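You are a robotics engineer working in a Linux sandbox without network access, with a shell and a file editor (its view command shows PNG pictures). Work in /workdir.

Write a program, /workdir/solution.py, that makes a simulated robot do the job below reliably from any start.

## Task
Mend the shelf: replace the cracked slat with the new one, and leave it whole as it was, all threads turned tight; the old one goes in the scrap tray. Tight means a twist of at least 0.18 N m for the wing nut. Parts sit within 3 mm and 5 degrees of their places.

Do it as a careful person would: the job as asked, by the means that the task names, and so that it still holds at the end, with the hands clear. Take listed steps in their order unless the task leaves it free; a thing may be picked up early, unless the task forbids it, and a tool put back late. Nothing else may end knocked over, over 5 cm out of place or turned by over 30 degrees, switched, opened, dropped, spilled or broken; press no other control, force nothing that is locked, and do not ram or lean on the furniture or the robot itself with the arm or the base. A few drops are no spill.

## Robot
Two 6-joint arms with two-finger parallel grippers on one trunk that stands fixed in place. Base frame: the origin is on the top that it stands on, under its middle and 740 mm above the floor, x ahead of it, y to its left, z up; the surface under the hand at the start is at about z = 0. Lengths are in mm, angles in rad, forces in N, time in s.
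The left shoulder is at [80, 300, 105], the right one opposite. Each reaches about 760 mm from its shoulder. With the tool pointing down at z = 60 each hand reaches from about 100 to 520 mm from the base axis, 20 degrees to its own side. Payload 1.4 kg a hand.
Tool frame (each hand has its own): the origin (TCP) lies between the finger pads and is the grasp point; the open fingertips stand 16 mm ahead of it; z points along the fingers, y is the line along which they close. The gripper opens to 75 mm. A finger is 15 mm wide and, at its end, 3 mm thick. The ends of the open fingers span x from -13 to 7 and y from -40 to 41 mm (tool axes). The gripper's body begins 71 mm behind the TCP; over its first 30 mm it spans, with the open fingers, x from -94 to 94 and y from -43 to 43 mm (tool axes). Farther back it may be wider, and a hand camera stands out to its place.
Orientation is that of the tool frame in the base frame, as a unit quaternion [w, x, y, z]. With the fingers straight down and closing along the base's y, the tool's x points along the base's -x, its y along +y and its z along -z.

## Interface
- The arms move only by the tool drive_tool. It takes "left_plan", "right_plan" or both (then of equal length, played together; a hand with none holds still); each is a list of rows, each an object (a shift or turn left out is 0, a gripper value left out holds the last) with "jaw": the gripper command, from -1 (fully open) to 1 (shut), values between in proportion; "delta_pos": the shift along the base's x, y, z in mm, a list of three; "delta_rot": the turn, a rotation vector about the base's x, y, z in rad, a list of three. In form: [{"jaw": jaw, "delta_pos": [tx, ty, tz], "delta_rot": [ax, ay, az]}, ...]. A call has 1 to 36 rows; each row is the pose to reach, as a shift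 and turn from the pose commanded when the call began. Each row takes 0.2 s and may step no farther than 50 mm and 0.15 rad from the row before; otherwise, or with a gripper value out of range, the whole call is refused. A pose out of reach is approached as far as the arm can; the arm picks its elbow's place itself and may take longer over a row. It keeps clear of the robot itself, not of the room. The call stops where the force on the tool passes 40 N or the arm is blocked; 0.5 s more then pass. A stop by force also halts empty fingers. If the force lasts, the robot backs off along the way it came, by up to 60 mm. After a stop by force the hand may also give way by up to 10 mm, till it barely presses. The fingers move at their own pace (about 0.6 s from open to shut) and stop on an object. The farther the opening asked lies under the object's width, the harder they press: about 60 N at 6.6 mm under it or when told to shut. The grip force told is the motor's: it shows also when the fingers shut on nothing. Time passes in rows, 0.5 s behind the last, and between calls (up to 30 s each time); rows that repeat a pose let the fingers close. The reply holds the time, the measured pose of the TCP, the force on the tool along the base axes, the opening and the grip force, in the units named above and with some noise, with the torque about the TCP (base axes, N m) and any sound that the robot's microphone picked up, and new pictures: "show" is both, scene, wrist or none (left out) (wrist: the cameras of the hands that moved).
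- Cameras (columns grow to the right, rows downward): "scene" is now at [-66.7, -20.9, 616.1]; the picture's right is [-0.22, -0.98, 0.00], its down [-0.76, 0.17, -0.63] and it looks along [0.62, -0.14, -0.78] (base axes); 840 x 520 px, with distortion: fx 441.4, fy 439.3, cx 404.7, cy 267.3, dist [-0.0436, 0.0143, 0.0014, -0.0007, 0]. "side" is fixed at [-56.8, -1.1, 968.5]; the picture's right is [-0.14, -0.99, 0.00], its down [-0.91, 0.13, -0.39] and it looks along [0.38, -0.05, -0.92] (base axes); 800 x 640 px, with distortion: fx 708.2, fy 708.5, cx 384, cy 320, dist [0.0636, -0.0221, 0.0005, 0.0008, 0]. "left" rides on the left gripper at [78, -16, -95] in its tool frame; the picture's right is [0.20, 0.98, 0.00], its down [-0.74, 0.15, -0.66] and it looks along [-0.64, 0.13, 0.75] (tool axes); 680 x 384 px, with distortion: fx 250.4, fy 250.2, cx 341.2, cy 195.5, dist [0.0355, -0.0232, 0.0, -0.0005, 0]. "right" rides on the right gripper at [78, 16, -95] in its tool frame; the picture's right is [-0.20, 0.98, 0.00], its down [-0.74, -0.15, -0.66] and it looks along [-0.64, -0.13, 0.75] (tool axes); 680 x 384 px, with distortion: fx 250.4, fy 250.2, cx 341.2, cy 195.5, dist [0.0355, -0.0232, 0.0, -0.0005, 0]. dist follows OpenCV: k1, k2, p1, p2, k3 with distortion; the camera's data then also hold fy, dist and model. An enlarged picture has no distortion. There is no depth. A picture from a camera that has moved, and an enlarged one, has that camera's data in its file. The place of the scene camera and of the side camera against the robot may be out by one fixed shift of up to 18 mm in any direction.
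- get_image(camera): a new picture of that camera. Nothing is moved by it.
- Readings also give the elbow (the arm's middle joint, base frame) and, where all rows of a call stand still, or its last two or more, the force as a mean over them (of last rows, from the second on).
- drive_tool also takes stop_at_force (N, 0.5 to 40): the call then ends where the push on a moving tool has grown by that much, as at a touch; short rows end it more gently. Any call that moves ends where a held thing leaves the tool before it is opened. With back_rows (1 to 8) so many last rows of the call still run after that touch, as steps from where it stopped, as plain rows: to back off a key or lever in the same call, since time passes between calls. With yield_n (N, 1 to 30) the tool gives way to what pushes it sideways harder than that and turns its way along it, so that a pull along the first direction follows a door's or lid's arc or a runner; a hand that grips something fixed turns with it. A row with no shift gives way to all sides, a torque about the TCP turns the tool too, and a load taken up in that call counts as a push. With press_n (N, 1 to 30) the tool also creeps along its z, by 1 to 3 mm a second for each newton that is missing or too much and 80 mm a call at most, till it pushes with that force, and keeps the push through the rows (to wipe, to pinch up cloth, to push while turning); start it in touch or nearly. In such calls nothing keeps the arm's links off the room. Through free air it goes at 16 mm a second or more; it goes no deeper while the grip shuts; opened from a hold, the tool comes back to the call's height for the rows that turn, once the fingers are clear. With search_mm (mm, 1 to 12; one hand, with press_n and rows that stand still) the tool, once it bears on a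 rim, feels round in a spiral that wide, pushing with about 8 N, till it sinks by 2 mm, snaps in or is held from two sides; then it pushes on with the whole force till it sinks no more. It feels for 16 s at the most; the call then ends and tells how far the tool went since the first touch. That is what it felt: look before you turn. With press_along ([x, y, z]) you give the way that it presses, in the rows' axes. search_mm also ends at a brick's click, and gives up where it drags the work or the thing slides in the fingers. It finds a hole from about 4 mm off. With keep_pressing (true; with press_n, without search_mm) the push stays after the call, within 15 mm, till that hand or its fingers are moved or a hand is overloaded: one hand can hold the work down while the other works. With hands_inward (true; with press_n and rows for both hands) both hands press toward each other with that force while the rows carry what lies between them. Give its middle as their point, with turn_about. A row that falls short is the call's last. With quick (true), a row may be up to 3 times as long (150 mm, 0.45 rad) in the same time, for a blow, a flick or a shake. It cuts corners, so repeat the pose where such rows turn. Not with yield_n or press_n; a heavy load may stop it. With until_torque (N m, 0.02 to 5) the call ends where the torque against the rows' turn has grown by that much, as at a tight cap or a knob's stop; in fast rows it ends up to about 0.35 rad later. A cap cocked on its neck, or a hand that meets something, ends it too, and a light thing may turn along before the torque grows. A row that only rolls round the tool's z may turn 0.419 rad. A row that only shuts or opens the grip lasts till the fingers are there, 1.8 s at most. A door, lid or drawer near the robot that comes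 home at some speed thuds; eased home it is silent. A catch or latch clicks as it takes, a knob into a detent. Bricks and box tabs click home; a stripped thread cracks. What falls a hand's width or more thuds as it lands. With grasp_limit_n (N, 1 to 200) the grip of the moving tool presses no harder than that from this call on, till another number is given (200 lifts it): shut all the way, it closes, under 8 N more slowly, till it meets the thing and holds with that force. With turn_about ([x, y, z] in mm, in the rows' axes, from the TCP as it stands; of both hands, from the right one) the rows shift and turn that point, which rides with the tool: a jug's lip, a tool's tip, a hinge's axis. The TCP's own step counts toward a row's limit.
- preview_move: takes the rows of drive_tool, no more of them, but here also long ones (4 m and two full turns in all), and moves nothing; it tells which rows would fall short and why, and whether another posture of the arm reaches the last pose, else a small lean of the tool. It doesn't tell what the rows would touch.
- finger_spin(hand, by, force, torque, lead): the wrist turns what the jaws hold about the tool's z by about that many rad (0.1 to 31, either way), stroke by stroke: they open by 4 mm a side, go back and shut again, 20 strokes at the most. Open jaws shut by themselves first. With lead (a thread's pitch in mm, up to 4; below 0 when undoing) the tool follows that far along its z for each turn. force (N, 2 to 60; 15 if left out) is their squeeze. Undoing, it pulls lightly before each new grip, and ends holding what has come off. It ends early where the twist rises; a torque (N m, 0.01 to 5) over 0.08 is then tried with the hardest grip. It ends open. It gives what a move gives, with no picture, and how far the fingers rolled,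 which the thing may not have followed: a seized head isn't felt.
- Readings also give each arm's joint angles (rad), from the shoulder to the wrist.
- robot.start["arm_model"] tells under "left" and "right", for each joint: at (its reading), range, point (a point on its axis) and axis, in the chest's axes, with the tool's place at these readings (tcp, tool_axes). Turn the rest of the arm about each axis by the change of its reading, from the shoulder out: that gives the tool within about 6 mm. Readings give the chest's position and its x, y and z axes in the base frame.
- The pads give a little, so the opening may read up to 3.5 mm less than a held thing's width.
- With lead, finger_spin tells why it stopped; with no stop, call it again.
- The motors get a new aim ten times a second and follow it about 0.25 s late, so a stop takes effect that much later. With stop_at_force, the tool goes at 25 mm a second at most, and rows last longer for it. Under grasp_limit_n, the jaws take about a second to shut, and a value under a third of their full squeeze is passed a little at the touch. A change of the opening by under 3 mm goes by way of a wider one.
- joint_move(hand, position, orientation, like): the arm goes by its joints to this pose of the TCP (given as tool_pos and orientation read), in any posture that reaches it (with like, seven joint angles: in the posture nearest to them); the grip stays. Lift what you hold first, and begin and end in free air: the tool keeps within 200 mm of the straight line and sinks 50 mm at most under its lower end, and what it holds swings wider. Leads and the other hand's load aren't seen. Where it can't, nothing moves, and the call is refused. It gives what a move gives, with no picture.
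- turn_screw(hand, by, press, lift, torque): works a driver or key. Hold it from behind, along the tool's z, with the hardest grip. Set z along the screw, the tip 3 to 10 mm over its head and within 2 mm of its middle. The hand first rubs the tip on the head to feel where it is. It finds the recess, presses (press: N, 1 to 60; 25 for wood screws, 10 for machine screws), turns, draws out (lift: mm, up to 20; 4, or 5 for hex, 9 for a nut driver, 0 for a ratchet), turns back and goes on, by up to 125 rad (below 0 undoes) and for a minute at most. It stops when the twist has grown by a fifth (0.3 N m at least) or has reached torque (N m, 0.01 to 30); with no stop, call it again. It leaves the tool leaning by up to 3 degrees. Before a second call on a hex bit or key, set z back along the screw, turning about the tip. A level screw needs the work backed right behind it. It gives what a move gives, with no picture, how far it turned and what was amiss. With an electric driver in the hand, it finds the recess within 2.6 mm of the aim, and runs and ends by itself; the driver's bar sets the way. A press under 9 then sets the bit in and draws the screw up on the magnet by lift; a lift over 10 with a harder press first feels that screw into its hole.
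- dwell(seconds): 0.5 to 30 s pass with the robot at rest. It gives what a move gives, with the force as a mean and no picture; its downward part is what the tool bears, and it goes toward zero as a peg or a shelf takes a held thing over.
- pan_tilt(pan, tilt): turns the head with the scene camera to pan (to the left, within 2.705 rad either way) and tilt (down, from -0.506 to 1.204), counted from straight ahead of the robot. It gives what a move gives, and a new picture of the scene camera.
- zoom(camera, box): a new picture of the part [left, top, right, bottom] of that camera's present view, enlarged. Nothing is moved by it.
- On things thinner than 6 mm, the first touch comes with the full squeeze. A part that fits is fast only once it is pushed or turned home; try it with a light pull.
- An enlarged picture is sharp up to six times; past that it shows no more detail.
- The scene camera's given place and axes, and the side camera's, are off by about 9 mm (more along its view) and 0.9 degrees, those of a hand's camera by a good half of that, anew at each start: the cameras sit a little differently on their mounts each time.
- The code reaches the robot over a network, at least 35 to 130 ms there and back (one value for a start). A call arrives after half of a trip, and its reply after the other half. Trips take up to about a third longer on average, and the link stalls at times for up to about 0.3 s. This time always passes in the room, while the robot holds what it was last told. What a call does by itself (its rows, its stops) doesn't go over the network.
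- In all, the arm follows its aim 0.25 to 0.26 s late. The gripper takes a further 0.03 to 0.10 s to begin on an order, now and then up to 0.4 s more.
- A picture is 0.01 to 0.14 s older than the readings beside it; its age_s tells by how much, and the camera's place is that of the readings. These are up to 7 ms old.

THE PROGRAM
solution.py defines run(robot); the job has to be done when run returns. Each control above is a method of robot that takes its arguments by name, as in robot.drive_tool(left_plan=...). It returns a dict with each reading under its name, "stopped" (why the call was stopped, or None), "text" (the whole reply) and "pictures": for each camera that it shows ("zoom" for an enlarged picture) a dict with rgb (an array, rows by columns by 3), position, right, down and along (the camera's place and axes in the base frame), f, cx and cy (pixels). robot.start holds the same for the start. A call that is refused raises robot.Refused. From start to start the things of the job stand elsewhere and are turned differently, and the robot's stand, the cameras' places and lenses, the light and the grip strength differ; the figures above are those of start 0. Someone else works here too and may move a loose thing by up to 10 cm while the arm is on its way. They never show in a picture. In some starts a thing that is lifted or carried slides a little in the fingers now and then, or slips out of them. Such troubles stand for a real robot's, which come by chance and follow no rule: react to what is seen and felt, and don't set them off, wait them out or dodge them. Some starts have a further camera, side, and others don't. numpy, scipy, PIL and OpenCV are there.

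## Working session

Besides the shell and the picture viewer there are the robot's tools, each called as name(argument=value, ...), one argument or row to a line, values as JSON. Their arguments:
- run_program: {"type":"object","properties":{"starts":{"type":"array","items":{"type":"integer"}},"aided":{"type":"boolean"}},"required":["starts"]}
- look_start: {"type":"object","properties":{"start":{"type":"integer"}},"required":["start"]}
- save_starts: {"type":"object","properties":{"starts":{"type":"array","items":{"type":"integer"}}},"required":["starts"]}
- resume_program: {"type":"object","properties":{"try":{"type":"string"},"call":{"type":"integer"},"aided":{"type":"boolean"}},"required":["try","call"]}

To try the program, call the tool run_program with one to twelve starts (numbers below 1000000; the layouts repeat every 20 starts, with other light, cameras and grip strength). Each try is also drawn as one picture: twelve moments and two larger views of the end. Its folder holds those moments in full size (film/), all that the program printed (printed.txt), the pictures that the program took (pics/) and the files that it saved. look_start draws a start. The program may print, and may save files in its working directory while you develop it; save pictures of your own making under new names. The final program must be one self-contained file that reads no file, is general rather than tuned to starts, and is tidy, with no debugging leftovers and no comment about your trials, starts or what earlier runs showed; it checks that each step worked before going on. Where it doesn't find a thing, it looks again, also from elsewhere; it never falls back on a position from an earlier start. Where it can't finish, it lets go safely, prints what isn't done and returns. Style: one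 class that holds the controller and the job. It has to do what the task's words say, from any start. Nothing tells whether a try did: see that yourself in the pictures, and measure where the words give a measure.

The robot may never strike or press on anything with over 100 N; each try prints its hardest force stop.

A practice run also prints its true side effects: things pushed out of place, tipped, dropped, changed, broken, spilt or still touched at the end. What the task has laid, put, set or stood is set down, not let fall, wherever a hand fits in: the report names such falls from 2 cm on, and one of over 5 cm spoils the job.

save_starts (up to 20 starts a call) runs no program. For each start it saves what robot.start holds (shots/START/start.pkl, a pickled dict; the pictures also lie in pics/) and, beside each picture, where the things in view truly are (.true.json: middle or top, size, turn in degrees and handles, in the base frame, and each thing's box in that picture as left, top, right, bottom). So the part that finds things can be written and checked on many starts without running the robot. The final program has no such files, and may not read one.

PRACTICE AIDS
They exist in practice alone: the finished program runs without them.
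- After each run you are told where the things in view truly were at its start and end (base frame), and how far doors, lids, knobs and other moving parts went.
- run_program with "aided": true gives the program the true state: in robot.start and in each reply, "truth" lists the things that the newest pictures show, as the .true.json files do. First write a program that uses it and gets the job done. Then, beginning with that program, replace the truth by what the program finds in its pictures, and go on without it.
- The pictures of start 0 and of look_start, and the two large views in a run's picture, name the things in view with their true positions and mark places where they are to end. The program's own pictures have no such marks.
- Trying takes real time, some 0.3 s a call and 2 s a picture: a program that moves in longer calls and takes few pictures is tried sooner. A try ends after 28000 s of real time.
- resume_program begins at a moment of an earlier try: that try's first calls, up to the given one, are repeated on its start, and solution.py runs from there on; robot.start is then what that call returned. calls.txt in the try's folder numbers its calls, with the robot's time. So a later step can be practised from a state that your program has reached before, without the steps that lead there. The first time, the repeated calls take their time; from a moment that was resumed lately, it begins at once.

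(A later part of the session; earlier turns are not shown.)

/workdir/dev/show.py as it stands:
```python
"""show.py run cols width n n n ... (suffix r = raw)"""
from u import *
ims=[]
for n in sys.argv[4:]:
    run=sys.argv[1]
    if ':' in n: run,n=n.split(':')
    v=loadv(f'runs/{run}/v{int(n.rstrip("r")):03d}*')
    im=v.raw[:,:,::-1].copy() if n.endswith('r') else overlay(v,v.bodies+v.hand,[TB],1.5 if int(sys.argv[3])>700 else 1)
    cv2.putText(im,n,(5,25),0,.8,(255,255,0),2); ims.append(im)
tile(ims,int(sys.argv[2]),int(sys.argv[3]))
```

```bash
cd /workdir && dev/L 011_start9 1 30; dev/L 011_start9 100 135 | grep -v '< ease'; dev/L 011_start9 285 475 | grep -v '< ease\|< reach'
```

```text
2 11s   > prepare right
3 11s     cal v1 True 0.82/197 [  79.9   15.3 -101.2]
9 32s   > search slat
11 40s     on_table 0.53 [-126.0 356.0 0.0 y78.0 t0.0]
11 40s    > prepare left
12 40s      cal v5 True 0.62/141 [ 79.1 -21.9 -96.8]
20 71s     on_table 0.70 [26.0 400.0 0.0 y-6.0 t0.0]
20 71s     choose v9 slat False 0.10/11 guess [26.0 400.0 0.0 y-6.0 t0.0] [0.0 -33.0 20.0 y0.0 t0.0] true [  0. -33.  20.] y0 t0
20 71s     choose v9 slat False 0.20/12 0.43/20 guess [-126.0 356.0 -0.0 y78.0 t0.0] [0.0 -33.0 20.0 y0.0 t0.0] true [  0. -33.  20.] y0 t0
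22 78s     look v10 l x1.0 False 0.68/22 [ 0.1 -0.  -0.1  0.   0.   0. ]
22 78s     on_table 0.67 [10.0 396.0 0.0 y-6.0 t0.0]
22 78s     choose v10 slat False 0.11/8 guess [10.0 396.0 0.0 y-6.0 t0.0] [0.0 -33.0 20.0 y0.0 t0.0] true [  0. -33.  20.] y0 t0
22 78s     choose v10 slat False 0.28/32 0.31/30 guess [-126.0 356.0 -0.0 y78.0 t0.0] [0.0 -33.0 20.0 y0.0 t0.0] true [  0. -33.  20.] y0 t0
25 88s     on_table 0.70 [6.0 388.0 0.0 y6.0 t0.0]
25 88s     choose v11 slat True 0.64/62 0.62/63 0.61/56 guess [6.0 388.0 0.0 y6.0 t0.0] [-24.5 415.3 0.1 y0.1 t0.0] true [ 0. 99. 20.] y0 t0
25 88s   > search scrap tray
27 96s     on_table 0.18 [-98.0 304.0 0.0 y-90.0 t0.0]
28 96s     on_table 0.19 [-98.0 -216.0 0.0 y-72.0 t0.0]
29 96s     on_table 0.85 [-2.0 352.0 0.0 y0.0 t0.0]

100 339s   < grasp None [-94.3 -0.0 61.5 y-178.5 t0.0] true [-94.  -1.  61.] y182 t0 gap 14.8 F [-1.1 -1.4 -0.7] Tz 0.00
101 345s   < twist None 180 [-95.1 -1.7 62.1 y0.7 t0.5] true [-94.  -1.  61.] y1 t0 gap 14.8 F [0.9 1.5 1.2] Tz -0.08
103 350s   < lifts False [-95.2 -1.8 62.0 y0.7 t1.0] true [-94.  -1.  61.] y1 t0 gap 14.8 F [1.  1.8 1.4] Tz 0.02
106 359s    nut v29 True 0.86/90 [-94.2 -0.2 62.1 y1.0 t0.0] true [-94.  -1.  61.] y1 t0
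107 361s   < grasp None [-94.2 -0.2 62.1 y1.0 t0.0] true [-95.  -1.  61.] y1 t0 gap 14.7 F [-0.3 -0.2  0.2] Tz 0.01
108 367s   < twist None 180 [-95.4 -1.5 62.1 y-179.4 t0.3] true [-94.  -1.  61.] y181 t0 gap 14.7 F [-2.1 -2.4  0.2] Tz -0.06
110 369s   < lifts True [-95.5 -2.8 67.8 y-179.1 t0.5] true [-96.  -3.  66.] y181 t0 gap 14.7 F [ 0.3 -0.1 -1.2] Tz 0.01
110 369s == checkpoint 3
110 369s  > set_aside wing nut
110 369s   > place right
113 371s      fit v32 wing nut True 0.91/116 [-96.2 -3.4 68.2 y-178.8 t0.8] true [-97.  -4.  67.] y181 t1
113 371s    < hoist None [-96.2 -3.4 68.2 y-178.8 t0.8] true [-97.  -4.  67.] y181 t1 gap 14.7 F [-1.3 -2.5 -1.7] Tz -0.05
116 382s      look v33 r x1.0 False 0.71/33 [-0.4 -0.7 -0.  -0.1  0.2 -0.2]
117 382s      fit v34 wing nut True 0.87/111 [-90.4 -251.0 70.9 y0.1 t0.5] true [ -96. -249.   67.] y0 t1
117 382s    < carry None [-90.4 -251.0 70.9 y0.1 t0.5] true [ -96. -249.   67.] y0 t1 gap 14.7 F [ 0.4  0.1 -0.8] Tz 0.00
118 386s    < reach None [ 2.2  0.3  5.2 -0.2 -0.3  0.2]
119 388s   !! SETBACK in place the wing nut does not go down
119 388s   > empty_hand
121 392s      look v35 r x1.0 False 0.76/39 [-0. -0. -0. -0.  0. -0.]
121 392s    < lifts True [-92.7 -249.8 21.1 y0.2 t0.2] true [ -99. -248.   18.] y0 t1 gap 14.7 F [ 2.4 -0.5 -0.4] Tz 0.05
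121 392s    > place right
122 394s     !! DROP hoist wing nut [-93.4 -250.1 41.8 y0.2 t0.4] true [ -99. -248.   38.] y0 t1
124 397s     !! SETBACK in hoist the wing nut slipped out of the fingers
126 402s   > search wing nut
129 408s     choose v37 wing nut True 0.85/92 0.85/92 0.85/92 guess [-93.9 -249.1 0.0 y0.0 t0.0] [-95.6 -248.4 3.3 y179.9 t1.7] true [ -99. -248.   12.] y0 t0
129 408s  > pick wing nut
132 417s    fit v39 wing nut False 0.37/59 0.65/106 [-95.6 -248.4 3.3 y179.9 t1.7] true [ -99. -248.   12.] y0 t0
132 417s  !! SETBACK in pick the wing nut is not where it was
132 417s  > empty_hand
134 422s  > search wing nut

285 764s    nut v82 True 0.90/102 [93.9 -0.0 61.0 y-157.9 t0.0] true [94.  0. 61.] y202 t0
286 766s   < grasp None [93.9 -0.0 61.0 y-157.9 t0.0] true [94. -1. 61.] y202 t0 gap 40.1 F [-2.3 -1.4 -0.5] Tz 0.01
287 769s   < twist None 68 [93.7 -1.8 60.9 y-89.5 t1.2] true [95.  0. 61.] y-89 t0 gap 40.1 F [-10.9  -3.6  -1.2] Tz -0.04
289 774s   < lifts False [93.6 -2.4 61.2 y-89.2 t1.6] true [95. -1. 61.] y-89 t0 gap 40.1 F [-0.9  0.4 -0.6] Tz -0.03
292 781s    nut v83 True 0.91/93 [93.8 -0.5 61.3 y-89.5 t0.0] true [95. -1. 61.] y-89 t0
294 785s    nut v84 True 0.92/96 [93.8 -0.4 61.3 y-89.3 t0.1] true [95. -1. 61.] y-89 t0
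295 786s   < grasp None [93.8 -0.4 61.3 y-89.3 t0.1] true [95. -1. 61.] y-89 t0 gap 14.7 F [2.7 0.9 1.2] Tz 0.00
296 790s   < twist None 111 [94.1 -1.9 62.5 y22.0 t0.8] true [95.  0. 62.] y22 t1 gap 14.7 F [2.8 1.2 1.3] Tz -0.03
298 793s   < lifts True [94.4 -0.1 70.6 y21.9 t1.4] true [95. -1. 70.] y22 t1 gap 14.7 F [-3.5 -2.1 -0.8] Tz 0.01
298 793s == checkpoint 6
298 793s  > set_aside wing nut
298 793s   > place right
299 794s    !! DROP hoist wing nut [94.4 -0.1 70.6 y21.9 t1.4] true [95. -1. 70.] y22 t1
301 797s    !! SETBACK in hoist the wing nut slipped out of the fingers
301 797s   > empty_hand
303 802s   > search wing nut
306 807s     choose v87 wing nut False 0.40/53 0.34/40 0.32/46 guess [23.5 -39.8 32.0 y0.0 t0.0] [95.6 0.5 72.4 y21.9 t1.7] true [95. -1. 61.] y15 t0
307 807s     choose v88 wing nut False 0.37/51 0.32/56 0.27/39 guess [20.7 11.2 32.0 y0.0 t0.0] [95.6 0.5 72.4 y21.9 t1.7] true [95. -1. 61.] y15 t0
308 807s     choose v89 wing nut False 0.36/48 0.36/43 0.35/48 guess [57.1 79.3 32.0 y0.0 t0.0] [95.6 0.5 72.4 y21.9 t1.7] true [95. -1. 61.] y15 t0
309 807s     choose v90 wing nut False 0.35/39 0.33/36 0.30/45 guess [10.9 77.4 32.0 y0.0 t0.0] [95.6 0.5 72.4 y21.9 t1.7] true [95. -1. 61.] y15 t0
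310 807s     choose v91 wing nut False 0.30/47 0.28/46 0.28/43 guess [74.5 -135.2 46.0 y0.0 t0.0] [95.6 0.5 72.4 y21.9 t1.7] true [95. -1. 61.] y15 t0
311 807s     choose v92 wing nut False 0.56/70 0.52/68 0.49/66 guess [94.4 -0.1 54.0 y0.0 t0.0] [95.6 0.5 72.4 y21.9 t1.7] true [95. -1. 61.] y15 t0
314 835s     choose v94 wing nut False 0.43/69 0.30/50 0.27/46 guess [40.1 -45.7 32.0 y0.0 t0.0] [95.6 0.5 72.4 y21.9 t1.7] true [95. -1. 61.] y15 t0
315 835s     choose v95 wing nut False 0.36/53 0.33/7 0.29/40 guess [13.3 -39.0 32.0 y0.0 t0.0] [95.6 0.5 72.4 y21.9 t1.7] true [95. -1. 61.] y15 t0
316 835s     choose v96 wing nut True 0.79/37 0.29/43 0.28/37 guess [27.2 -57.7 32.0 y0.0 t0.0] [21.2 -59.2 43.9 y-96.4 t110.1] true [95. -1. 61.] y15 t0
316 835s   > plan_righting wing nut
316 835s   > pick wing nut
320 860s     fit v98 wing nut False 0.15/24 0.20/28 [21.2 -59.2 43.9 y-96.4 t110.1] true [95. -1. 61.] y15 t0
320 860s   !! SETBACK in pick the wing nut is not where it was
320 860s   > empty_hand
322 865s   > search wing nut
326 875s     choose v100 wing nut False 0.33/34 0.32/33 0.24/31 guess [24.3 -44.0 32.0 y0.0 t0.0] [21.2 -59.2 43.9 y-96.4 t110.1] true [95. -1. 61.] y15 t0
327 875s     choose v101 wing nut False 0.35/49 0.34/45 0.29/30 guess [-22.5 -33.1 32.0 y0.0 t0.0] [21.2 -59.2 43.9 y-96.4 t110.1] true [95. -1. 61.] y15 t0
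328 875s     choose v102 wing nut False 0.28/25 0.26/9 0.26/21 guess [-24.2 -122.6 32.0 y0.0 t0.0] [21.2 -59.2 43.9 y-96.4 t110.1] true [95. -1. 61.] y15 t0
329 875s     choose v103 wing nut False 0.27/44 0.26/44 0.25/40 guess [-70.3 -56.1 32.0 y0.0 t0.0] [21.2 -59.2 43.9 y-96.4 t110.1] true [95. -1. 61.] y15 t0
330 875s     choose v104 wing nut False 0.37/46 0.35/63 0.31/50 guess [116.2 -160.6 32.0 y0.0 t0.0] [21.2 -59.2 43.9 y-96.4 t110.1] true [95. -1. 61.] y15 t0
331 875s     choose v105 wing nut False 0.25/31 0.25/32 0.24/30 guess [21.2 -59.2 32.0 y0.0 t0.0] [21.2 -59.2 43.9 y-96.4 t110.1] true [95. -1. 61.] y15 t0
334 904s     choose v107 wing nut False 0.30/47 0.30/47 0.29/46 guess [2.2 -33.6 32.0 y0.0 t0.0] [21.2 -59.2 43.9 y-96.4 t110.1] true [95. -1. 61.] y15 t0
335 904s     choose v108 wing nut False 0.30/44 0.21/28 0.19/26 guess [-110.9 -199.0 0.0 y0.0 t0.0] [21.2 -59.2 43.9 y-96.4 t110.1] true [95. -1. 61.] y15 t0
336 904s     choose v109 wing nut False 0.18/25 0.18/27 0.16/26 guess [-159.9 -205.9 0.0 y0.0 t0.0] [21.2 -59.2 43.9 y-96.4 t110.1] true [95. -1. 61.] y15 t0
337 904s     choose v110 wing nut False 0.28/46 0.27/42 0.26/42 guess [-142.0 -235.3 0.0 y0.0 t0.0] [21.2 -59.2 43.9 y-96.4 t110.1] true [95. -1. 61.] y15 t0
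338 904s     choose v111 wing nut True 0.76/74 0.27/31 0.26/33 guess [-113.0 -261.4 0.0 y0.0 t0.0] [-100.9 -255.0 6.3 y-180.0 t2.8] true [ -99. -248.   12.] y0 t0
338 904s   > pick wing nut
341 932s     fit v113 wing nut True 0.32/49 0.82/112 [-98.1 -244.8 8.1 y179.9 t2.0] true [ -99. -248.   12.] y0 t0
344 939s     look v114 r x1.0 False 0.47/32 0.68/39 [ 0.2 -0.1 -0.  -0.  -0.  -0. ]
345 939s     fit v115 wing nut False 0.72/111 0.86/142 [-98.1 -244.8 8.1 y179.9 t2.0] true [ -99. -248.   12.] y0 t0
345 939s   !! SETBACK in pick the wing nut is not where it was
345 939s   > empty_hand
347 945s   > search wing nut
350 951s     choose v117 wing nut False 0.49/72 0.32/41 0.29/39 guess [-145.1 -228.5 0.0 y0.0 t0.0] [-98.1 -244.8 8.1 y179.9 t2.0] true [ -99. -248.   12.] y0 t0
351 951s     choose v118 wing nut False 0.52/32 0.41/30 0.33/31 guess [-164.2 -206.9 0.0 y0.0 t0.0] [-98.1 -244.8 8.1 y179.9 t2.0] true [ -99. -248.   12.] y0 t0
352 951s     choose v119 wing nut False 0.22/20 0.16/18 0.16/17 guess [0.7 -313.5 0.0 y0.0 t0.0] [-98.1 -244.8 8.1 y179.9 t2.0] true [ -99. -248.   12.] y0 t0
353 951s     choose v120 wing nut False 0.31/44 0.29/39 0.25/39 guess [-122.6 -44.9 12.0 y0.0 t0.0] [-98.1 -244.8 8.1 y179.9 t2.0] true [ -99. -248.   12.] y0 t0
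354 951s     choose v121 wing nut False 0.56/15 0.36/5 0.29/4 guess [-130.8 20.6 12.0 y0.0 t0.0] [-98.1 -244.8 8.1 y179.9 t2.0] true [ -99. -248.   12.] y0 t0
355 951s     choose v122 wing nut True 0.81/91 0.45/47 0.39/39 guess [-98.1 -244.8 21.6 y0.0 t0.0] [-101.4 -246.6 16.7 y1.6 t1.5] true [ -99. -248.   12.] y0 t0
355 951s   > pick wing nut
358 979s     fit v124 wing nut True 0.86/145 [-100.8 -248.9 16.1 y0.1 t1.5] true [ -99. -248.   12.] y0 t0
361 986s     look v125 r x1.0 False 0.28/28 0.38/26 [ 0.1  0.2  0.1  0.  -0.   0. ]
362 986s     fit v126 wing nut True 0.91/159 [-100.1 -249.3 15.1 y-0.5 t1.6] true [ -99. -248.   12.] y0 t0
366 996s    < grasp None [-100.1 -249.3 15.1 y-0.5 t1.6] true [ -99. -248.   12.] y0 t0 gap 14.7 F [-0.7 -0.6  0.2] Tz -0.01
368 999s    < lifts True [-99.8 -249.3 28.4 y-0.3 t1.4] true [ -98. -247.   26.] y0 t0 gap 14.7 F [ 0.4  0.8 -0.7] Tz -0.02
368 999s   > place right
371 1002s      fit v129 wing nut True 0.90/109 [-99.9 -249.1 66.4 y-0.4 t0.1] true [ -98. -248.   64.] y0 t1
371 1002s    < hoist None [-99.9 -249.1 66.4 y-0.4 t0.1] true [ -98. -248.   64.] y0 t1 gap 14.7 F [ 0.2 -0.4 -1.9] Tz 0.00
374 1006s      fit v131 wing nut True 0.82/99 0.81/98 0.80/98 [10.7 -249.8 70.8 y-0.1 t0.1] true [  12. -249.   69.] y1 t0
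374 1006s    < carry None [10.7 -249.8 70.8 y-0.1 t0.1] true [  12. -249.   69.] y1 t0 gap 14.7 F [-1.4 -0.3 -0.2] Tz 0.02
381 1021s     fit v133 wing nut True 0.95/157 [13.0 -250.2 1.0 y-0.2 t0.7] true [  14. -249.    0.] y0 t0
381 1021s  > pick wing nut
384 1026s    fit v135 wing nut True 0.86/144 [13.3 -249.5 1.0 y0.2 t0.7] true [  14. -249.    0.] y0 t0
388 1033s    fit v137 wing nut True 0.94/162 [13.0 -250.5 0.8 y-0.2 t0.7] true [  14. -249.    0.] y0 t0
389 1034s   < grasp None [13.0 -250.5 0.8 y-0.2 t0.7] true [  13. -249.    0.] y0 t0 gap 14.7 F [-1.9  0.9 -0.1] Tz -0.01
391 1037s   < lifts True [11.1 -250.7 10.7 y-0.3 t0.3] true [  12. -249.   10.] y0 t1 gap 14.7 F [ 3.1  0.2 -0.5] Tz 0.02
391 1037s  > place right
392 1040s   !! DROP hoist wing nut [8.1 -251.5 57.6 y-0.3 t1.1] true [   9. -249.   57.] y0 t2
394 1043s   !! SETBACK in hoist the wing nut slipped out of the fingers
394 1043s  > empty_hand
396 1047s  > search wing nut
399 1053s    choose v140 wing nut True 0.90/87 0.89/100 0.89/88 guess [5.3 -247.4 0.0 y0.0 t0.0] [8.8 -248.2 0.0 y0.9 t0.2] true [   9. -249.    0.] y1 t0
399 1053s == checkpoint 7
399 1053s  > set_aside wing nut
399 1053s == checkpoint 8
399 1053s  > set_aside collar
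399 1053s   > pick collar
403 1070s     fit v142 collar True 0.99/97 [-93.2 -0.6 45.9 y0.0 t0.1] true [-93.  -1.  46.] y0 t0
407 1077s     fit v144 collar True 0.94/97 [-93.0 -1.0 45.9 y0.0 t0.1] true [-93.  -1.  46.] y0 t0
408 1079s    < grasp None [-93.0 -1.0 45.9 y0.0 t0.1] true [-93.  -1.  46.] y0 t0 gap 22.9 F [ 0.8  0.  -0.4] Tz -0.01
410 1082s    < lifts True [-92.8 -0.2 58.6 y0.1 t0.3] true [-93.   0.  58.] y0 t0 gap 22.9 F [ 1.2 -1.6 -0.1] Tz 0.00
410 1082s   > place left
413 1083s      fit v147 collar True 0.80/70 [-93.0 -0.5 69.5 y0.1 t1.4] true [-93.   0.  70.] y0 t0
413 1083s    < hoist None [-93.0 -0.5 69.5 y0.1 t1.4] true [-93.   0.  70.] y0 t0 gap 22.9 F [-0.8  1.1 -1.4] Tz 0.00
416 1089s      fit v149 collar True 0.96/70 [-164.3 228.1 71.2 y0.6 t0.4] true [-165.  228.   71.] y0 t1
416 1089s    < carry None [-164.3 228.1 71.2 y0.6 t0.4] true [-165.  228.   71.] y0 t1 gap 22.9 F [ 1.  -0.6  0.5] Tz -0.01
423 1103s     fit v151 collar True 0.94/69 [-163.2 221.7 -0.7 y0.1 t0.7] true [-163.  222.    0.] y0 t0
423 1103s  > pick collar
426 1110s    fit v153 collar True 0.96/71 [-162.6 223.5 -0.9 y-0.0 t0.7] true [-163.  222.    0.] y0 t0
430 1117s    fit v155 collar True 0.85/73 [-162.6 223.9 -1.0 y-0.1 t0.7] true [-163.  222.    0.] y0 t0
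432 1121s   < grasp None [-162.6 223.9 -1.0 y-0.1 t0.7] true [-163.  222.    0.] y0 t0 gap 23.0 F [ 0.   0.4 -0.7] Tz 0.00
434 1125s   < lifts True [-163.1 224.1 11.8 y0.0 t0.8] true [-164.  222.   13.] y0 t0 gap 23.0 F [-0.4 -0.4 -0.3] Tz 0.03
434 1125s  > place left
435 1126s   !! DROP hoist collar [-164.2 224.8 32.3 y0.1 t0.4] true [-165.  223.   33.] y0 t1
437 1130s   !! SETBACK in hoist the collar slipped out of the fingers
437 1130s  > empty_hand
439 1134s  > search collar
442 1139s    choose v158 collar True 1.00/51 1.00/51 0.41/20 guess [-168.6 222.6 -0.0 y0.0 t0.0] [-165.4 224.6 -0.1 y0.7 t3.0] true [-165.  223.    0.] y0 t0
442 1139s == checkpoint 9
442 1139s  > set_aside collar
442 1139s == checkpoint 10
442 1139s  > set_aside collar
442 1139s   > pick collar
446 1154s     fit v160 collar True 0.56/62 0.57/62 [94.3 0.8 46.1 y-0.0 t0.1] true [95. -1. 46.] y0 t0
450 1161s     fit v162 collar True 0.51/44 0.51/50 [94.4 1.2 46.1 y-0.0 t0.1] true [95. -1. 46.] y0 t2
451 1163s    < grasp None [94.4 1.2 46.1 y-0.0 t0.1] true [94.  0. 46.] y0 t0 gap 22.8 F [4.  3.2 3.2] Tz 0.01
453 1166s    < lifts True [93.1 1.4 53.6 y0.1 t0.6] true [94. -1. 53.] y0 t1 gap 22.8 F [-4.3 -2.  -3.3] Tz -0.03
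453 1166s   > place right
456 1168s      fit v165 collar False 0.43/16 0.35/15 0.33/20 [92.3 0.9 54.1 y0.1 t1.9] true [93. -1. 54.] y0 t2
456 1168s    < hoist None [92.3 0.9 54.1 y0.1 t1.9] true [93. -1. 54.] y0 t2 gap 22.8 F [-11.8  -7.   -9.6] Tz -0.13
458 1175s      look v166 r x1.0 False 0.15/51 0.17/62 [ 1.8 -1.   0.9  0.2 -0.1 -0. ]
459 1175s      fit v167 collar True 0.63/29 0.63/29 0.63/28 [-106.3 -316.0 65.9 y0.8 t3.0] true [-106. -316.   64.] y1 t3
459 1175s    < carry None [-106.3 -316.0 65.9 y0.8 t3.0] true [-106. -316.   64.] y1 t3 gap 22.8 F [ 1.7  2.9 -4.8] Tz -0.06
461 1181s    !! drive_tool stopped in row 7 (right hand): the force on the tool passed its limit at 42 N (the readings are from after the stop); the commanded pose is now the 
461 1183s   !! SETBACK in place the collar does not go down
461 1183s   > empty_hand
462 1183s     !! drive_tool None ['stops so far: 1, the hardest at 42 N']
463 1185s     !! drive_tool None ['stops so far: 1, the hardest at 42 N']
463 1188s    < lifts False [-107.6 -321.2 57.1 y-0.4 t2.3] true [-108. -322.   56.] y-1 t3 gap 22.8 F [-0.9  0.8  3.6] Tz 0.02
464 1188s    !! drive_tool stopped in row 23 (right hand): the force on the tool passed its limit at 41 N (the readings are from after the stop); the commanded pose is now the
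465 1193s   !! drive_tool None ['stops so far: 2, the hardest at 42 N']
466 1195s   !! drive_tool None ['stops so far: 2, the hardest at 42 N']
466 1198s   > search collar
467 1198s   !! drive_tool None ['stops so far: 2, the hardest at 42 N']
468 1203s     look v168 r x1.0 False 0.03/13 0.09/44 [ 0. -0.  0.  0. -0. -0.]
469 1203s     choose v169 collar False 0.40/18 0.36/16 0.35/17 guess [-77.0 -331.9 -0.0 y0.0 t0.0] [-107.1 -320.0 56.8 y-1.5 t3.9] true [-108. -321.   56.] y-2 t3
470 1203s     choose v170 collar False 0.32/13 0.31/12 0.30/12 guess [-9.2 -294.6 -0.0 y0.0 t0.0] [-107.1 -320.0 56.8 y-1.5 t3.9] true [-108. -321.   56.] y-2 t3
471 1203s     choose v171 collar False 0.33/24 0.31/23 0.30/22 guess [-71.1 -190.6 -0.0 y0.0 t0.0] [-107.1 -320.0 56.8 y-1.5 t3.9] true [-108. -321.   56.] y-2 t3
472 1203s     choose v172 collar False 0.41/18 0.40/30 0.37/27 guess [-143.8 -142.1 -0.0 y0.0 t0.0] [-107.1 -320.0 56.8 y-1.5 t3.9] true [-108. -321.   56.] y-2 t3
473 1203s     choose v173 collar False 0.30/10 0.29/11 0.28/13 guess [85.0 -313.7 -0.0 y0.0 t0.0] [-107.1 -320.0 56.8 y-1.5 t3.9] true [-108. -321.   56.] y-2 t3
474 1203s     choose v174 collar False 0.46/29 0.45/18 0.40/28 guess [-107.6 -321.2 0.0 y0.0 t0.0] [-107.1 -320.0 56.8 y-1.5 t3.9] true [-108. -321.   56.] y-2 t3
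475 1203s   !! drive_tool None ['stops so far: 2, the hardest at 42 N']
```

```bash
cd /workdir && python3 dev/show.py 011_start9 3 600 11 11r 92r 96r 96 160r; ls runs/011_start9/pics | head
```

```text
000_left.json
000_left.png
000_right.json
000_right.png
000_scene.json
000_scene.png
000_side.json
000_side.png
004_zoom.json
004_zoom.png
```

View /workdir/dev/t.png

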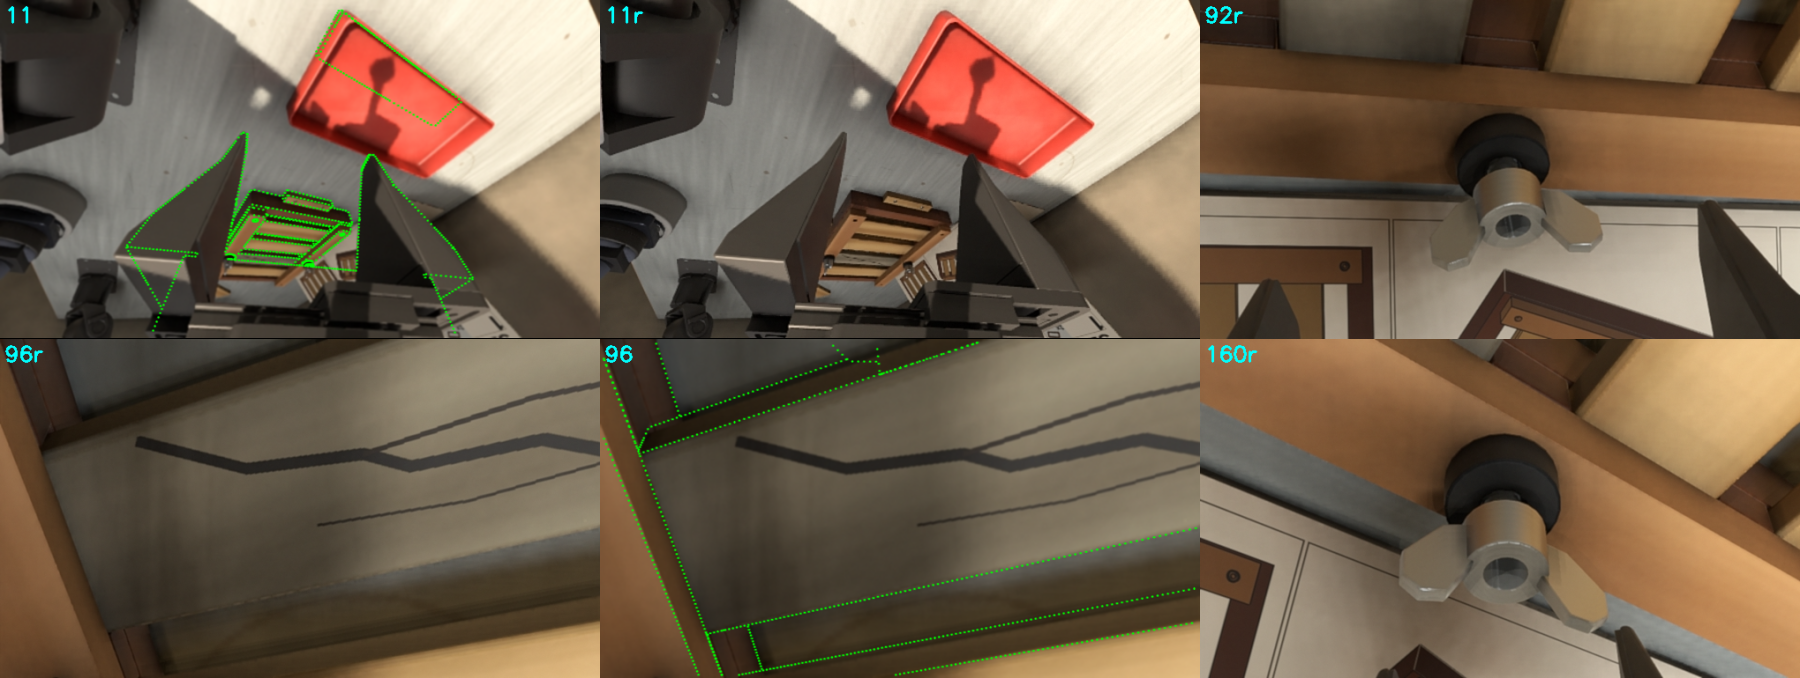

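```bash
cd /workdir && for s in 0 17 3; do echo "=== $s"; grep -n '!!' runs/011_start$s/log.txt | cut -c1-170 | head -30; done
```

```text
=== 0
122:130 392s   !! DROP hoist wing nut [-90.7 -350.4 59.7 y0.1 t0.8] true [ -90. -348.   58.] y0 t2
123:132 394s   !! SETBACK in hoist the wing nut slipped out of the fingers
228:242 696s   !! DROP hoist wing nut [-165.5 -373.7 27.0 y-0.6 t0.4] true [-165. -372.   26.] y0 t1
229:244 700s   !! SETBACK in hoist the wing nut slipped out of the fingers
274:285 782s   !! DROP hoist collar [-239.6 -25.2 62.0 y-0.1 t1.8] true [-239.  -27.   63.] y0 t1
275:287 785s   !! SETBACK in hoist the collar slipped out of the fingers
326:335 873s   !! DROP hoist collar [-17.7 -325.2 48.3 y0.0 t0.8] true [ -20. -322.   49.] y0 t1
327:337 876s   !! SETBACK in hoist the collar slipped out of the fingers
417:407 1061s   !! SETBACK in place the cracked slat does not go down
660:602 1524s    !! DROP hoist collar [-241.5 -28.5 16.5 y0.3 t2.9] true [-239.  -29.   17.] y0 t0
661:604 1528s    !! SETBACK in hoist the collar slipped out of the fingers
674:617 1551s   !! SETBACK in plan_righting the collar lies where it cannot be gripped
=== 17
125:134 400s   !! DROP carry wing nut [-117.2 -249.4 69.8 y-0.0 t0.4] true [-116. -250.   71.] y0 t0
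126:136 404s   !! SETBACK in carry the wing nut slipped out of the fingers
293:318 800s   !! DROP hoist wing nut [-67.2 -250.3 14.4 y-2.0 t0.1] true [ -65. -250.   14.] y-2 t1
294:320 804s   !! SETBACK in hoist the wing nut slipped out of the fingers
318:340 845s    !! DROP carry collar [-110.3 60.4 68.7 y-0.0 t2.3] true [-111.   60.   68.] y0 t1
319:342 851s    !! SETBACK in carry the collar slipped out of the fingers
342:366 891s   !! SETBACK in plan_righting the collar lies where it cannot be gripped
=== 3
116:126 385s   !! DROP hoist wing nut [-117.8 -250.9 56.6 y-0.3 t0.1] true [-117. -251.   56.] y0 t1
117:128 388s   !! SETBACK in hoist the wing nut slipped out of the fingers
298:326 822s   !! DROP hoist wing nut [30.9 -250.6 52.4 y-0.1 t1.1] true [  31. -251.   53.] y0 t1
299:328 825s   !! SETBACK in hoist the wing nut slipped out of the fingers
348:374 918s   !! DROP carry collar [-139.3 225.2 69.2 y0.1 t0.3] true [-140.  223.   70.] y0 t0
349:376 923s   !! SETBACK in carry the collar slipped out of the fingers
374:397 962s    !! DROP carry collar [78.0 8.4 65.7 y-0.1 t1.6] true [79.  8. 64.] y7 t0
375:399 970s    !! SETBACK in carry the collar slipped out of the fingers
397:423 1025s   !! SETBACK in pick the collar is not where it was
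417:445 1069s   !! SETBACK in plan_righting the collar lies where it cannot be gripped
```

```bash
cd /workdir && dev/L 011_start0 604 617;  dev/L 011_start17 342 366;  dev/L 011_start3 399 445; dev/L 011_start0 395 412
```

```text
604 1528s    !! SETBACK in hoist the collar slipped out of the fingers
604 1528s   > empty_hand
606 1533s   > search collar
609 1538s     choose v200 collar False 0.43/24 0.37/19 0.34/20 guess [-254.5 -31.3 -0.0 y0.0 t0.0] [-241.3 -27.2 67.6 y0.3 t3.0] true [-245.  -34.    0.] y-1 t0
610 1538s     choose v201 collar False 0.22/9 0.19/8 0.18/7 guess [-118.4 -39.8 46.0 y0.0 t0.0] [-241.3 -27.2 67.6 y0.3 t3.0] true [-245.  -34.    0.] y-1 t0
611 1538s     choose v202 collar False 0.22/11 0.20/7 0.18/7 guess [-118.5 11.6 46.0 y0.0 t0.0] [-241.3 -27.2 67.6 y0.3 t3.0] true [-245.  -34.    0.] y-1 t0
612 1538s     choose v203 collar False 0.06/2 0.02/1 0.01/5 guess [-118.3 110.0 46.0 y0.0 t0.0] [-241.3 -27.2 67.6 y0.3 t3.0] true [-245.  -34.    0.] y-1 t0
613 1538s     choose v204 collar False 0.35/23 0.29/22 0.28/20 guess [-294.9 -308.7 4.0 y0.0 t0.0] [-241.3 -27.2 67.6 y0.3 t3.0] true [-245.  -34.    0.] y-1 t0
614 1538s     choose v205 collar False 0.44/26 0.40/20 0.38/23 guess [-241.5 -28.5 0.0 y0.0 t0.0] [-241.3 -27.2 67.6 y0.3 t3.0] true [-245.  -34.    0.] y-1 t0
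617 1551s     choose v207 collar True 0.68/38 0.68/38 0.68/38 guess [-321.0 182.4 -0.0 y0.0 t0.0] [-318.2 186.7 12.7 y-174.8 t90.3] true [-245.  -34.    0.] y-1 t0
617 1551s   > plan_righting collar
617 1551s   !! SETBACK in plan_righting the collar lies where it cannot be gripped
617 1551s  > empty_hand

342 851s    !! SETBACK in carry the collar slipped out of the fingers
342 851s   > empty_hand
344 856s   > search collar
347 863s     choose v102 collar False 0.21/12 0.19/12 0.16/13 guess [-121.9 42.7 31.5 y0.0 t0.0] [-191.0 200.2 70.2 y-0.2 t0.4] true [-262.  -23.    0.] y107 t180
348 863s     choose v103 collar False 0.49/22 0.46/15 0.45/20 guess [-56.7 -17.3 32.0 y0.0 t0.0] [-191.0 200.2 70.2 y-0.2 t0.4] true [-262.  -23.    0.] y107 t180
349 863s     choose v104 collar False 0.21/14 0.20/8 0.20/11 guess [-122.6 -38.6 12.0 y0.0 t0.0] [-191.0 200.2 70.2 y-0.2 t0.4] true [-262.  -23.    0.] y107 t180
350 863s     choose v105 collar False 0.01/5 0.01/5 0.00/3 guess [-32.3 -76.9 32.0 y0.0 t0.0] [-191.0 200.2 70.2 y-0.2 t0.4] true [-262.  -23.    0.] y107 t180
351 863s     choose v106 collar False 0.09/4 0.09/4 0.05/2 guess [-76.3 313.7 30.6 y0.0 t0.0] [-191.0 200.2 70.2 y-0.2 t0.4] true [-262.  -23.    0.] y107 t180
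352 863s     choose v107 collar False 0.24/14 0.22/13 0.22/25 guess [-110.3 60.4 46.0 y0.0 t0.0] [-191.0 200.2 70.2 y-0.2 t0.4] true [-262.  -23.    0.] y107 t180
355 878s     choose v109 collar False 0.17/6 0.13/7 0.13/7 guess [-119.6 44.4 46.0 y0.0 t0.0] [-191.0 200.2 70.2 y-0.2 t0.4] true [-262.  -23.    0.] y107 t180
356 878s     choose v110 collar False 0.31/25 0.30/13 0.27/12 guess [11.2 -30.0 32.0 y0.0 t0.0] [-191.0 200.2 70.2 y-0.2 t0.4] true [-262.  -23.    0.] y107 t180
357 878s     choose v111 collar False 0.16/13 0.14/11 0.10/5 guess [73.7 68.2 46.0 y0.0 t0.0] [-191.0 200.2 70.2 y-0.2 t0.4] true [-262.  -23.    0.] y107 t180
358 878s     choose v112 collar False 0.35/18 0.33/36 0.24/19 guess [82.6 8.2 63.0 y0.0 t0.0] [-191.0 200.2 70.2 y-0.2 t0.4] true [-262.  -23.    0.] y107 t180
359 878s     choose v113 collar False 0.16/7 0.12/6 0.08/3 guess [-331.4 79.0 -0.0 y0.0 t0.0] [-191.0 200.2 70.2 y-0.2 t0.4] true [-262.  -23.    0.] y107 t180
360 878s     choose v114 collar False 0.14/7 0.11/10 0.11/11 guess [-110.3 60.4 46.0 y0.0 t0.0] [-191.0 200.2 70.2 y-0.2 t0.4] true [-262.  -23.    0.] y107 t180
363 891s     choose v116 collar False 0.45/19 0.30/13 0.13/7 guess [-121.2 45.1 32.0 y0.0 t0.0] [-191.0 200.2 70.2 y-0.2 t0.4] true [-262.  -23.    0.] y107 t180
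364 891s     choose v117 collar False 0.24/13 0.16/9 0.14/8 guess [-26.7 -23.2 32.0 y0.0 t0.0] [-191.0 200.2 70.2 y-0.2 t0.4] true [-262.  -23.    0.] y107 t180
365 891s     choose v118 collar False 0.21/12 0.20/12 0.19/11 guess [-33.4 169.2 32.0 y0.0 t0.0] [-191.0 200.2 70.2 y-0.2 t0.4] true [-262.  -23.    0.] y107 t180
366 891s     choose v119 collar True 0.79/45 0.70/45 0.63/42 guess [-261.3 -16.5 -0.0 y0.0 t0.0] [-259.3 -15.9 8.4 y-126.2 t97.6] true [-262.  -23.    0.] y107 t180
366 891s   > plan_righting collar
366 891s   !! SETBACK in plan_righting the collar lies where it cannot be gripped
366 891s  > empty_hand

399 970s    !! SETBACK in carry the collar slipped out of the fingers
399 970s   > empty_hand
401 975s   > search collar
404 981s     choose v127 collar False 0.52/44 0.48/16 0.47/43 guess [74.2 -2.0 46.0 y0.0 t0.0] [-65.4 250.7 71.2 y0.1 t0.2] true [-140.  223.    0.] y0 t0
405 981s     choose v128 collar False 0.36/12 0.34/10 0.31/11 guess [8.1 -32.9 32.0 y0.0 t0.0] [-65.4 250.7 71.2 y0.1 t0.2] true [-140.  223.    0.] y0 t0
406 981s     choose v129 collar False 0.01/4 0.00/1 0.00/0 guess [28.7 -78.4 32.0 y0.0 t0.0] [-65.4 250.7 71.2 y0.1 t0.2] true [-140.  223.    0.] y0 t0
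407 981s     choose v130 collar False 0.19/16 0.18/17 0.12/13 guess [74.1 133.4 46.0 y0.0 t0.0] [-65.4 250.7 71.2 y0.1 t0.2] true [-140.  223.    0.] y0 t0
408 981s     choose v131 collar False 0.00/0 0.00/0 0.00/0 guess [74.2 306.7 29.9 y0.0 t0.0] [-65.4 250.7 71.2 y0.1 t0.2] true [-140.  223.    0.] y0 t0
409 981s     choose v132 collar False 0.47/21 0.22/14 0.22/11 guess [78.0 8.4 46.0 y0.0 t0.0] [-65.4 250.7 71.2 y0.1 t0.2] true [-140.  223.    0.] y0 t0
413 999s     choose v134 collar False 0.33/17 0.28/15 0.28/15 guess [121.0 45.0 32.0 y0.0 t0.0] [-65.4 250.7 71.2 y0.1 t0.2] true [-140.  223.    0.] y0 t0
414 999s     choose v135 collar False 0.25/10 0.24/9 0.22/9 guess [5.9 -28.4 32.0 y0.0 t0.0] [-65.4 250.7 71.2 y0.1 t0.2] true [-140.  223.    0.] y0 t0
415 999s     choose v136 collar True 0.66/25 0.65/36 0.59/12 guess [-3.2 121.4 32.0 y0.0 t0.0] [-3.6 121.6 44.0 y90.0 t93.5] true [65. -1. 17.] y12 t110
415 999s   > plan_righting collar
415 999s   > pick collar
419 1018s     fit v138 collar True 0.55/31 0.50/28 [-3.5 120.8 44.0 y90.0 t93.5] true [65. -1. 17.] y12 t110
420 1021s    < reach None [ 0.3 -0.9 -0.4 -0.1  0.2 -0.2]
421 1025s    < ease None [ 2.6 -0.9  2.6 -0.1 -0.6  0.1] gap 39.0 F [ 0.8 -0.1  1.5] Tz 0.03
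423 1025s     fit v140 collar False 0.23/15 0.25/16 [-3.5 120.8 44.0 y90.0 t93.5] true [65. -1. 17.] y12 t110
423 1025s   !! SETBACK in pick the collar is not where it was
423 1025s   > empty_hand
425 1030s   > search collar
429 1040s     choose v142 collar False 0.66/25 0.66/24 0.52/13 guess [-30.9 171.9 32.0 y0.0 t0.0] [-3.5 120.8 44.0 y90.0 t93.5] true [65. -1. 17.] y12 t110
430 1040s     choose v143 collar False 0.33/19 0.20/11 0.18/12 guess [27.4 172.1 12.0 y0.0 t0.0] [-3.5 120.8 44.0 y90.0 t93.5] true [65. -1. 17.] y12 t110
431 1040s     choose v144 collar False 0.06/4 0.06/4 0.05/13 guess [-69.4 121.7 46.0 y0.0 t0.0] [-3.5 120.8 44.0 y90.0 t93.5] true [65. -1. 17.] y12 t110
432 1040s     choose v145 collar False 0.17/6 0.16/7 0.15/5 guess [-25.1 -20.2 32.0 y0.0 t0.0] [-3.5 120.8 44.0 y90.0 t93.5] true [65. -1. 17.] y12 t110
433 1040s     choose v146 collar False 0.62/35 0.44/25 0.38/30 guess [139.6 178.6 15.2 y0.0 t0.0] [-3.5 120.8 44.0 y90.0 t93.5] true [65. -1. 17.] y12 t110
434 1040s     choose v147 collar False 0.02/1 0.02/1 0.02/1 guess [-3.5 120.8 32.0 y0.0 t0.0] [-3.5 120.8 44.0 y90.0 t93.5] true [65. -1. 17.] y12 t110
437 1054s     choose v149 collar False 0.08/6 0.04/10 0.02/8 guess [-2.7 313.0 30.9 y0.0 t0.0] [-3.5 120.8 44.0 y90.0 t93.5] true [65. -1. 17.] y12 t110
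438 1054s     choose v150 collar False 0.05/3 0.03/8 0.03/8 guess [-19.1 313.1 31.1 y0.0 t0.0] [-3.5 120.8 44.0 y90.0 t93.5] true [65. -1. 17.] y12 t110
439 1054s     choose v151 collar False 0.42/6 0.24/12 0.23/12 guess [-120.1 -35.2 32.0 y0.0 t0.0] [-3.5 120.8 44.0 y90.0 t93.5] true [65. -1. 17.] y12 t110
440 1054s     choose v152 collar False 0.14/8 0.06/4 0.06/3 guess [90.5 312.4 29.8 y0.0 t0.0] [-3.5 120.8 44.0 y90.0 t93.5] true [65. -1. 17.] y12 t110
441 1054s     choose v153 collar False 0.25/8 0.00/0 0.00/0 guess [126.0 348.5 29.7 y0.0 t0.0] [-3.5 120.8 44.0 y90.0 t93.5] true [65. -1. 17.] y12 t110
442 1054s     choose v154 collar False 0.21/25 0.19/10 0.19/22 guess [-3.5 120.8 32.0 y0.0 t0.0] [-3.5 120.8 44.0 y90.0 t93.5] true [65. -1. 17.] y12 t110
445 1069s     choose v156 collar True 0.75/59 0.41/39 0.24/22 guess [73.2 -3.3 46.0 y0.0 t0.0] [66.9 -0.3 36.5 y170.4 t105.4] true [65. -1. 17.] y12 t110
445 1069s   > plan_righting collar
445 1069s   !! SETBACK in plan_righting the collar lies where it cannot be gripped
445 1069s  > empty_hand

395 1032s    < lifts True [-0.1 -31.0 32.9 y0.0 t0.5] true [  1. -31.  33.] y0 t0 gap 42.8 F [ 1.3 -2.8  0.5] Tz -0.03
395 1032s   > place left
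397 1035s      fit v132 cracked slat True 0.61/52 0.58/52 0.48/40 [-0.0 -31.1 89.6 y0.1 t0.6] true [  1. -32.  90.] y0 t0
397 1035s    < hoist None [-0.0 -31.1 89.6 y0.1 t0.6] true [  1. -32.  90.] y0 t0 gap 42.8 F [-4.7 11.3 -3.3] Tz -0.01
399 1042s      fit v133 cracked slat True 0.81/69 [5.1 380.5 85.2 y-0.7 t0.3] true [  7. 379.  85.] y-1 t0
399 1042s    < carry None [5.1 380.5 85.2 y-0.7 t0.3] true [  7. 379.  85.] y-1 t0 gap 42.8 F [ 1.7  0.3 -0.2] Tz -0.04
400 1042s     fit v134 scrap tray True 0.54/29 0.52/30 0.52/29 [46.3 380.9 -1.1 y-0.1 t0.8] true [  5. 380.   0.] y0 t0
402 1047s      look v135 l x1.0 False 0.98/23 [-0.  -0.1 -0.  -0.   0.  -0. ]
402 1047s      fit v135 cracked slat True 0.82/71 0.80/66 0.79/68 [44.5 380.1 80.7 y0.1 t0.7] true [ 46. 379.  81.] y0 t0
402 1047s    < carry None [44.5 380.1 80.7 y0.1 t0.7] true [ 46. 379.  81.] y0 t0 gap 42.8 F [-0.6  1.  -1.3] Tz -0.01
403 1051s    < reach None [ 2.2 -0.3  0.5  0.2 -0.7 -0.4]
404 1053s    < ease None [ 0.4  0.1  2.1  0.1 -0.2  0.1][46.7 381.1 44.7 y0.0 t0.2] true [ 48. 379.  45.] y0 t0 gap 42.8 F [ 2.  -0.4  0.1] Tz 0.02
405 1056s    < ease None [-0.8 -0.4  1.9 -0.2 -0.1  0.1][45.5 380.5 37.5 y0.1 t0.2] true [ 47. 379.  37.] y0 t0 gap 42.8 F [ 2.  -0.2 -0.6] Tz -0.06
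406 1058s    < ease None [ 2.4 -0.8  4.  -0.3 -0.8  0.2][48.9 380.1 32.7 y0.1 t0.9] true [ 50. 379.  31.] y0 t1 gap 42.8 F [1.2 0.2 0.9] Tz -0.08
407 1061s    < ease None [ 8.5 -1.2  8.4 -0.1 -2.2  0.2][55.4 379.8 30.3 y0.2 t2.2] true [ 57. 378.  26.] y0 t3 gap 42.8 F [ 1.7 -0.8  2.2] Tz -0.01
407 1061s   !! SETBACK in place the cracked slat does not go down
407 1061s   > empty_hand
408 1066s    < ease None [16.   0.3 16.8 -0.  -4.6  0.3][72.7 380.1 25.1 y0.4 t6.8] true [ 74. 378.  13.] y0 t8 gap 42.8 F [ 0.2 -0.3  4.3] Tz 0.03
410 1070s   > search cracked slat
```

```bash
cd /workdir && python3 dev/show.py 011_start0 3 600 205r 207 134 011_start17:119 011_start3:136 011_start3:156
```

```text
(no output)
```

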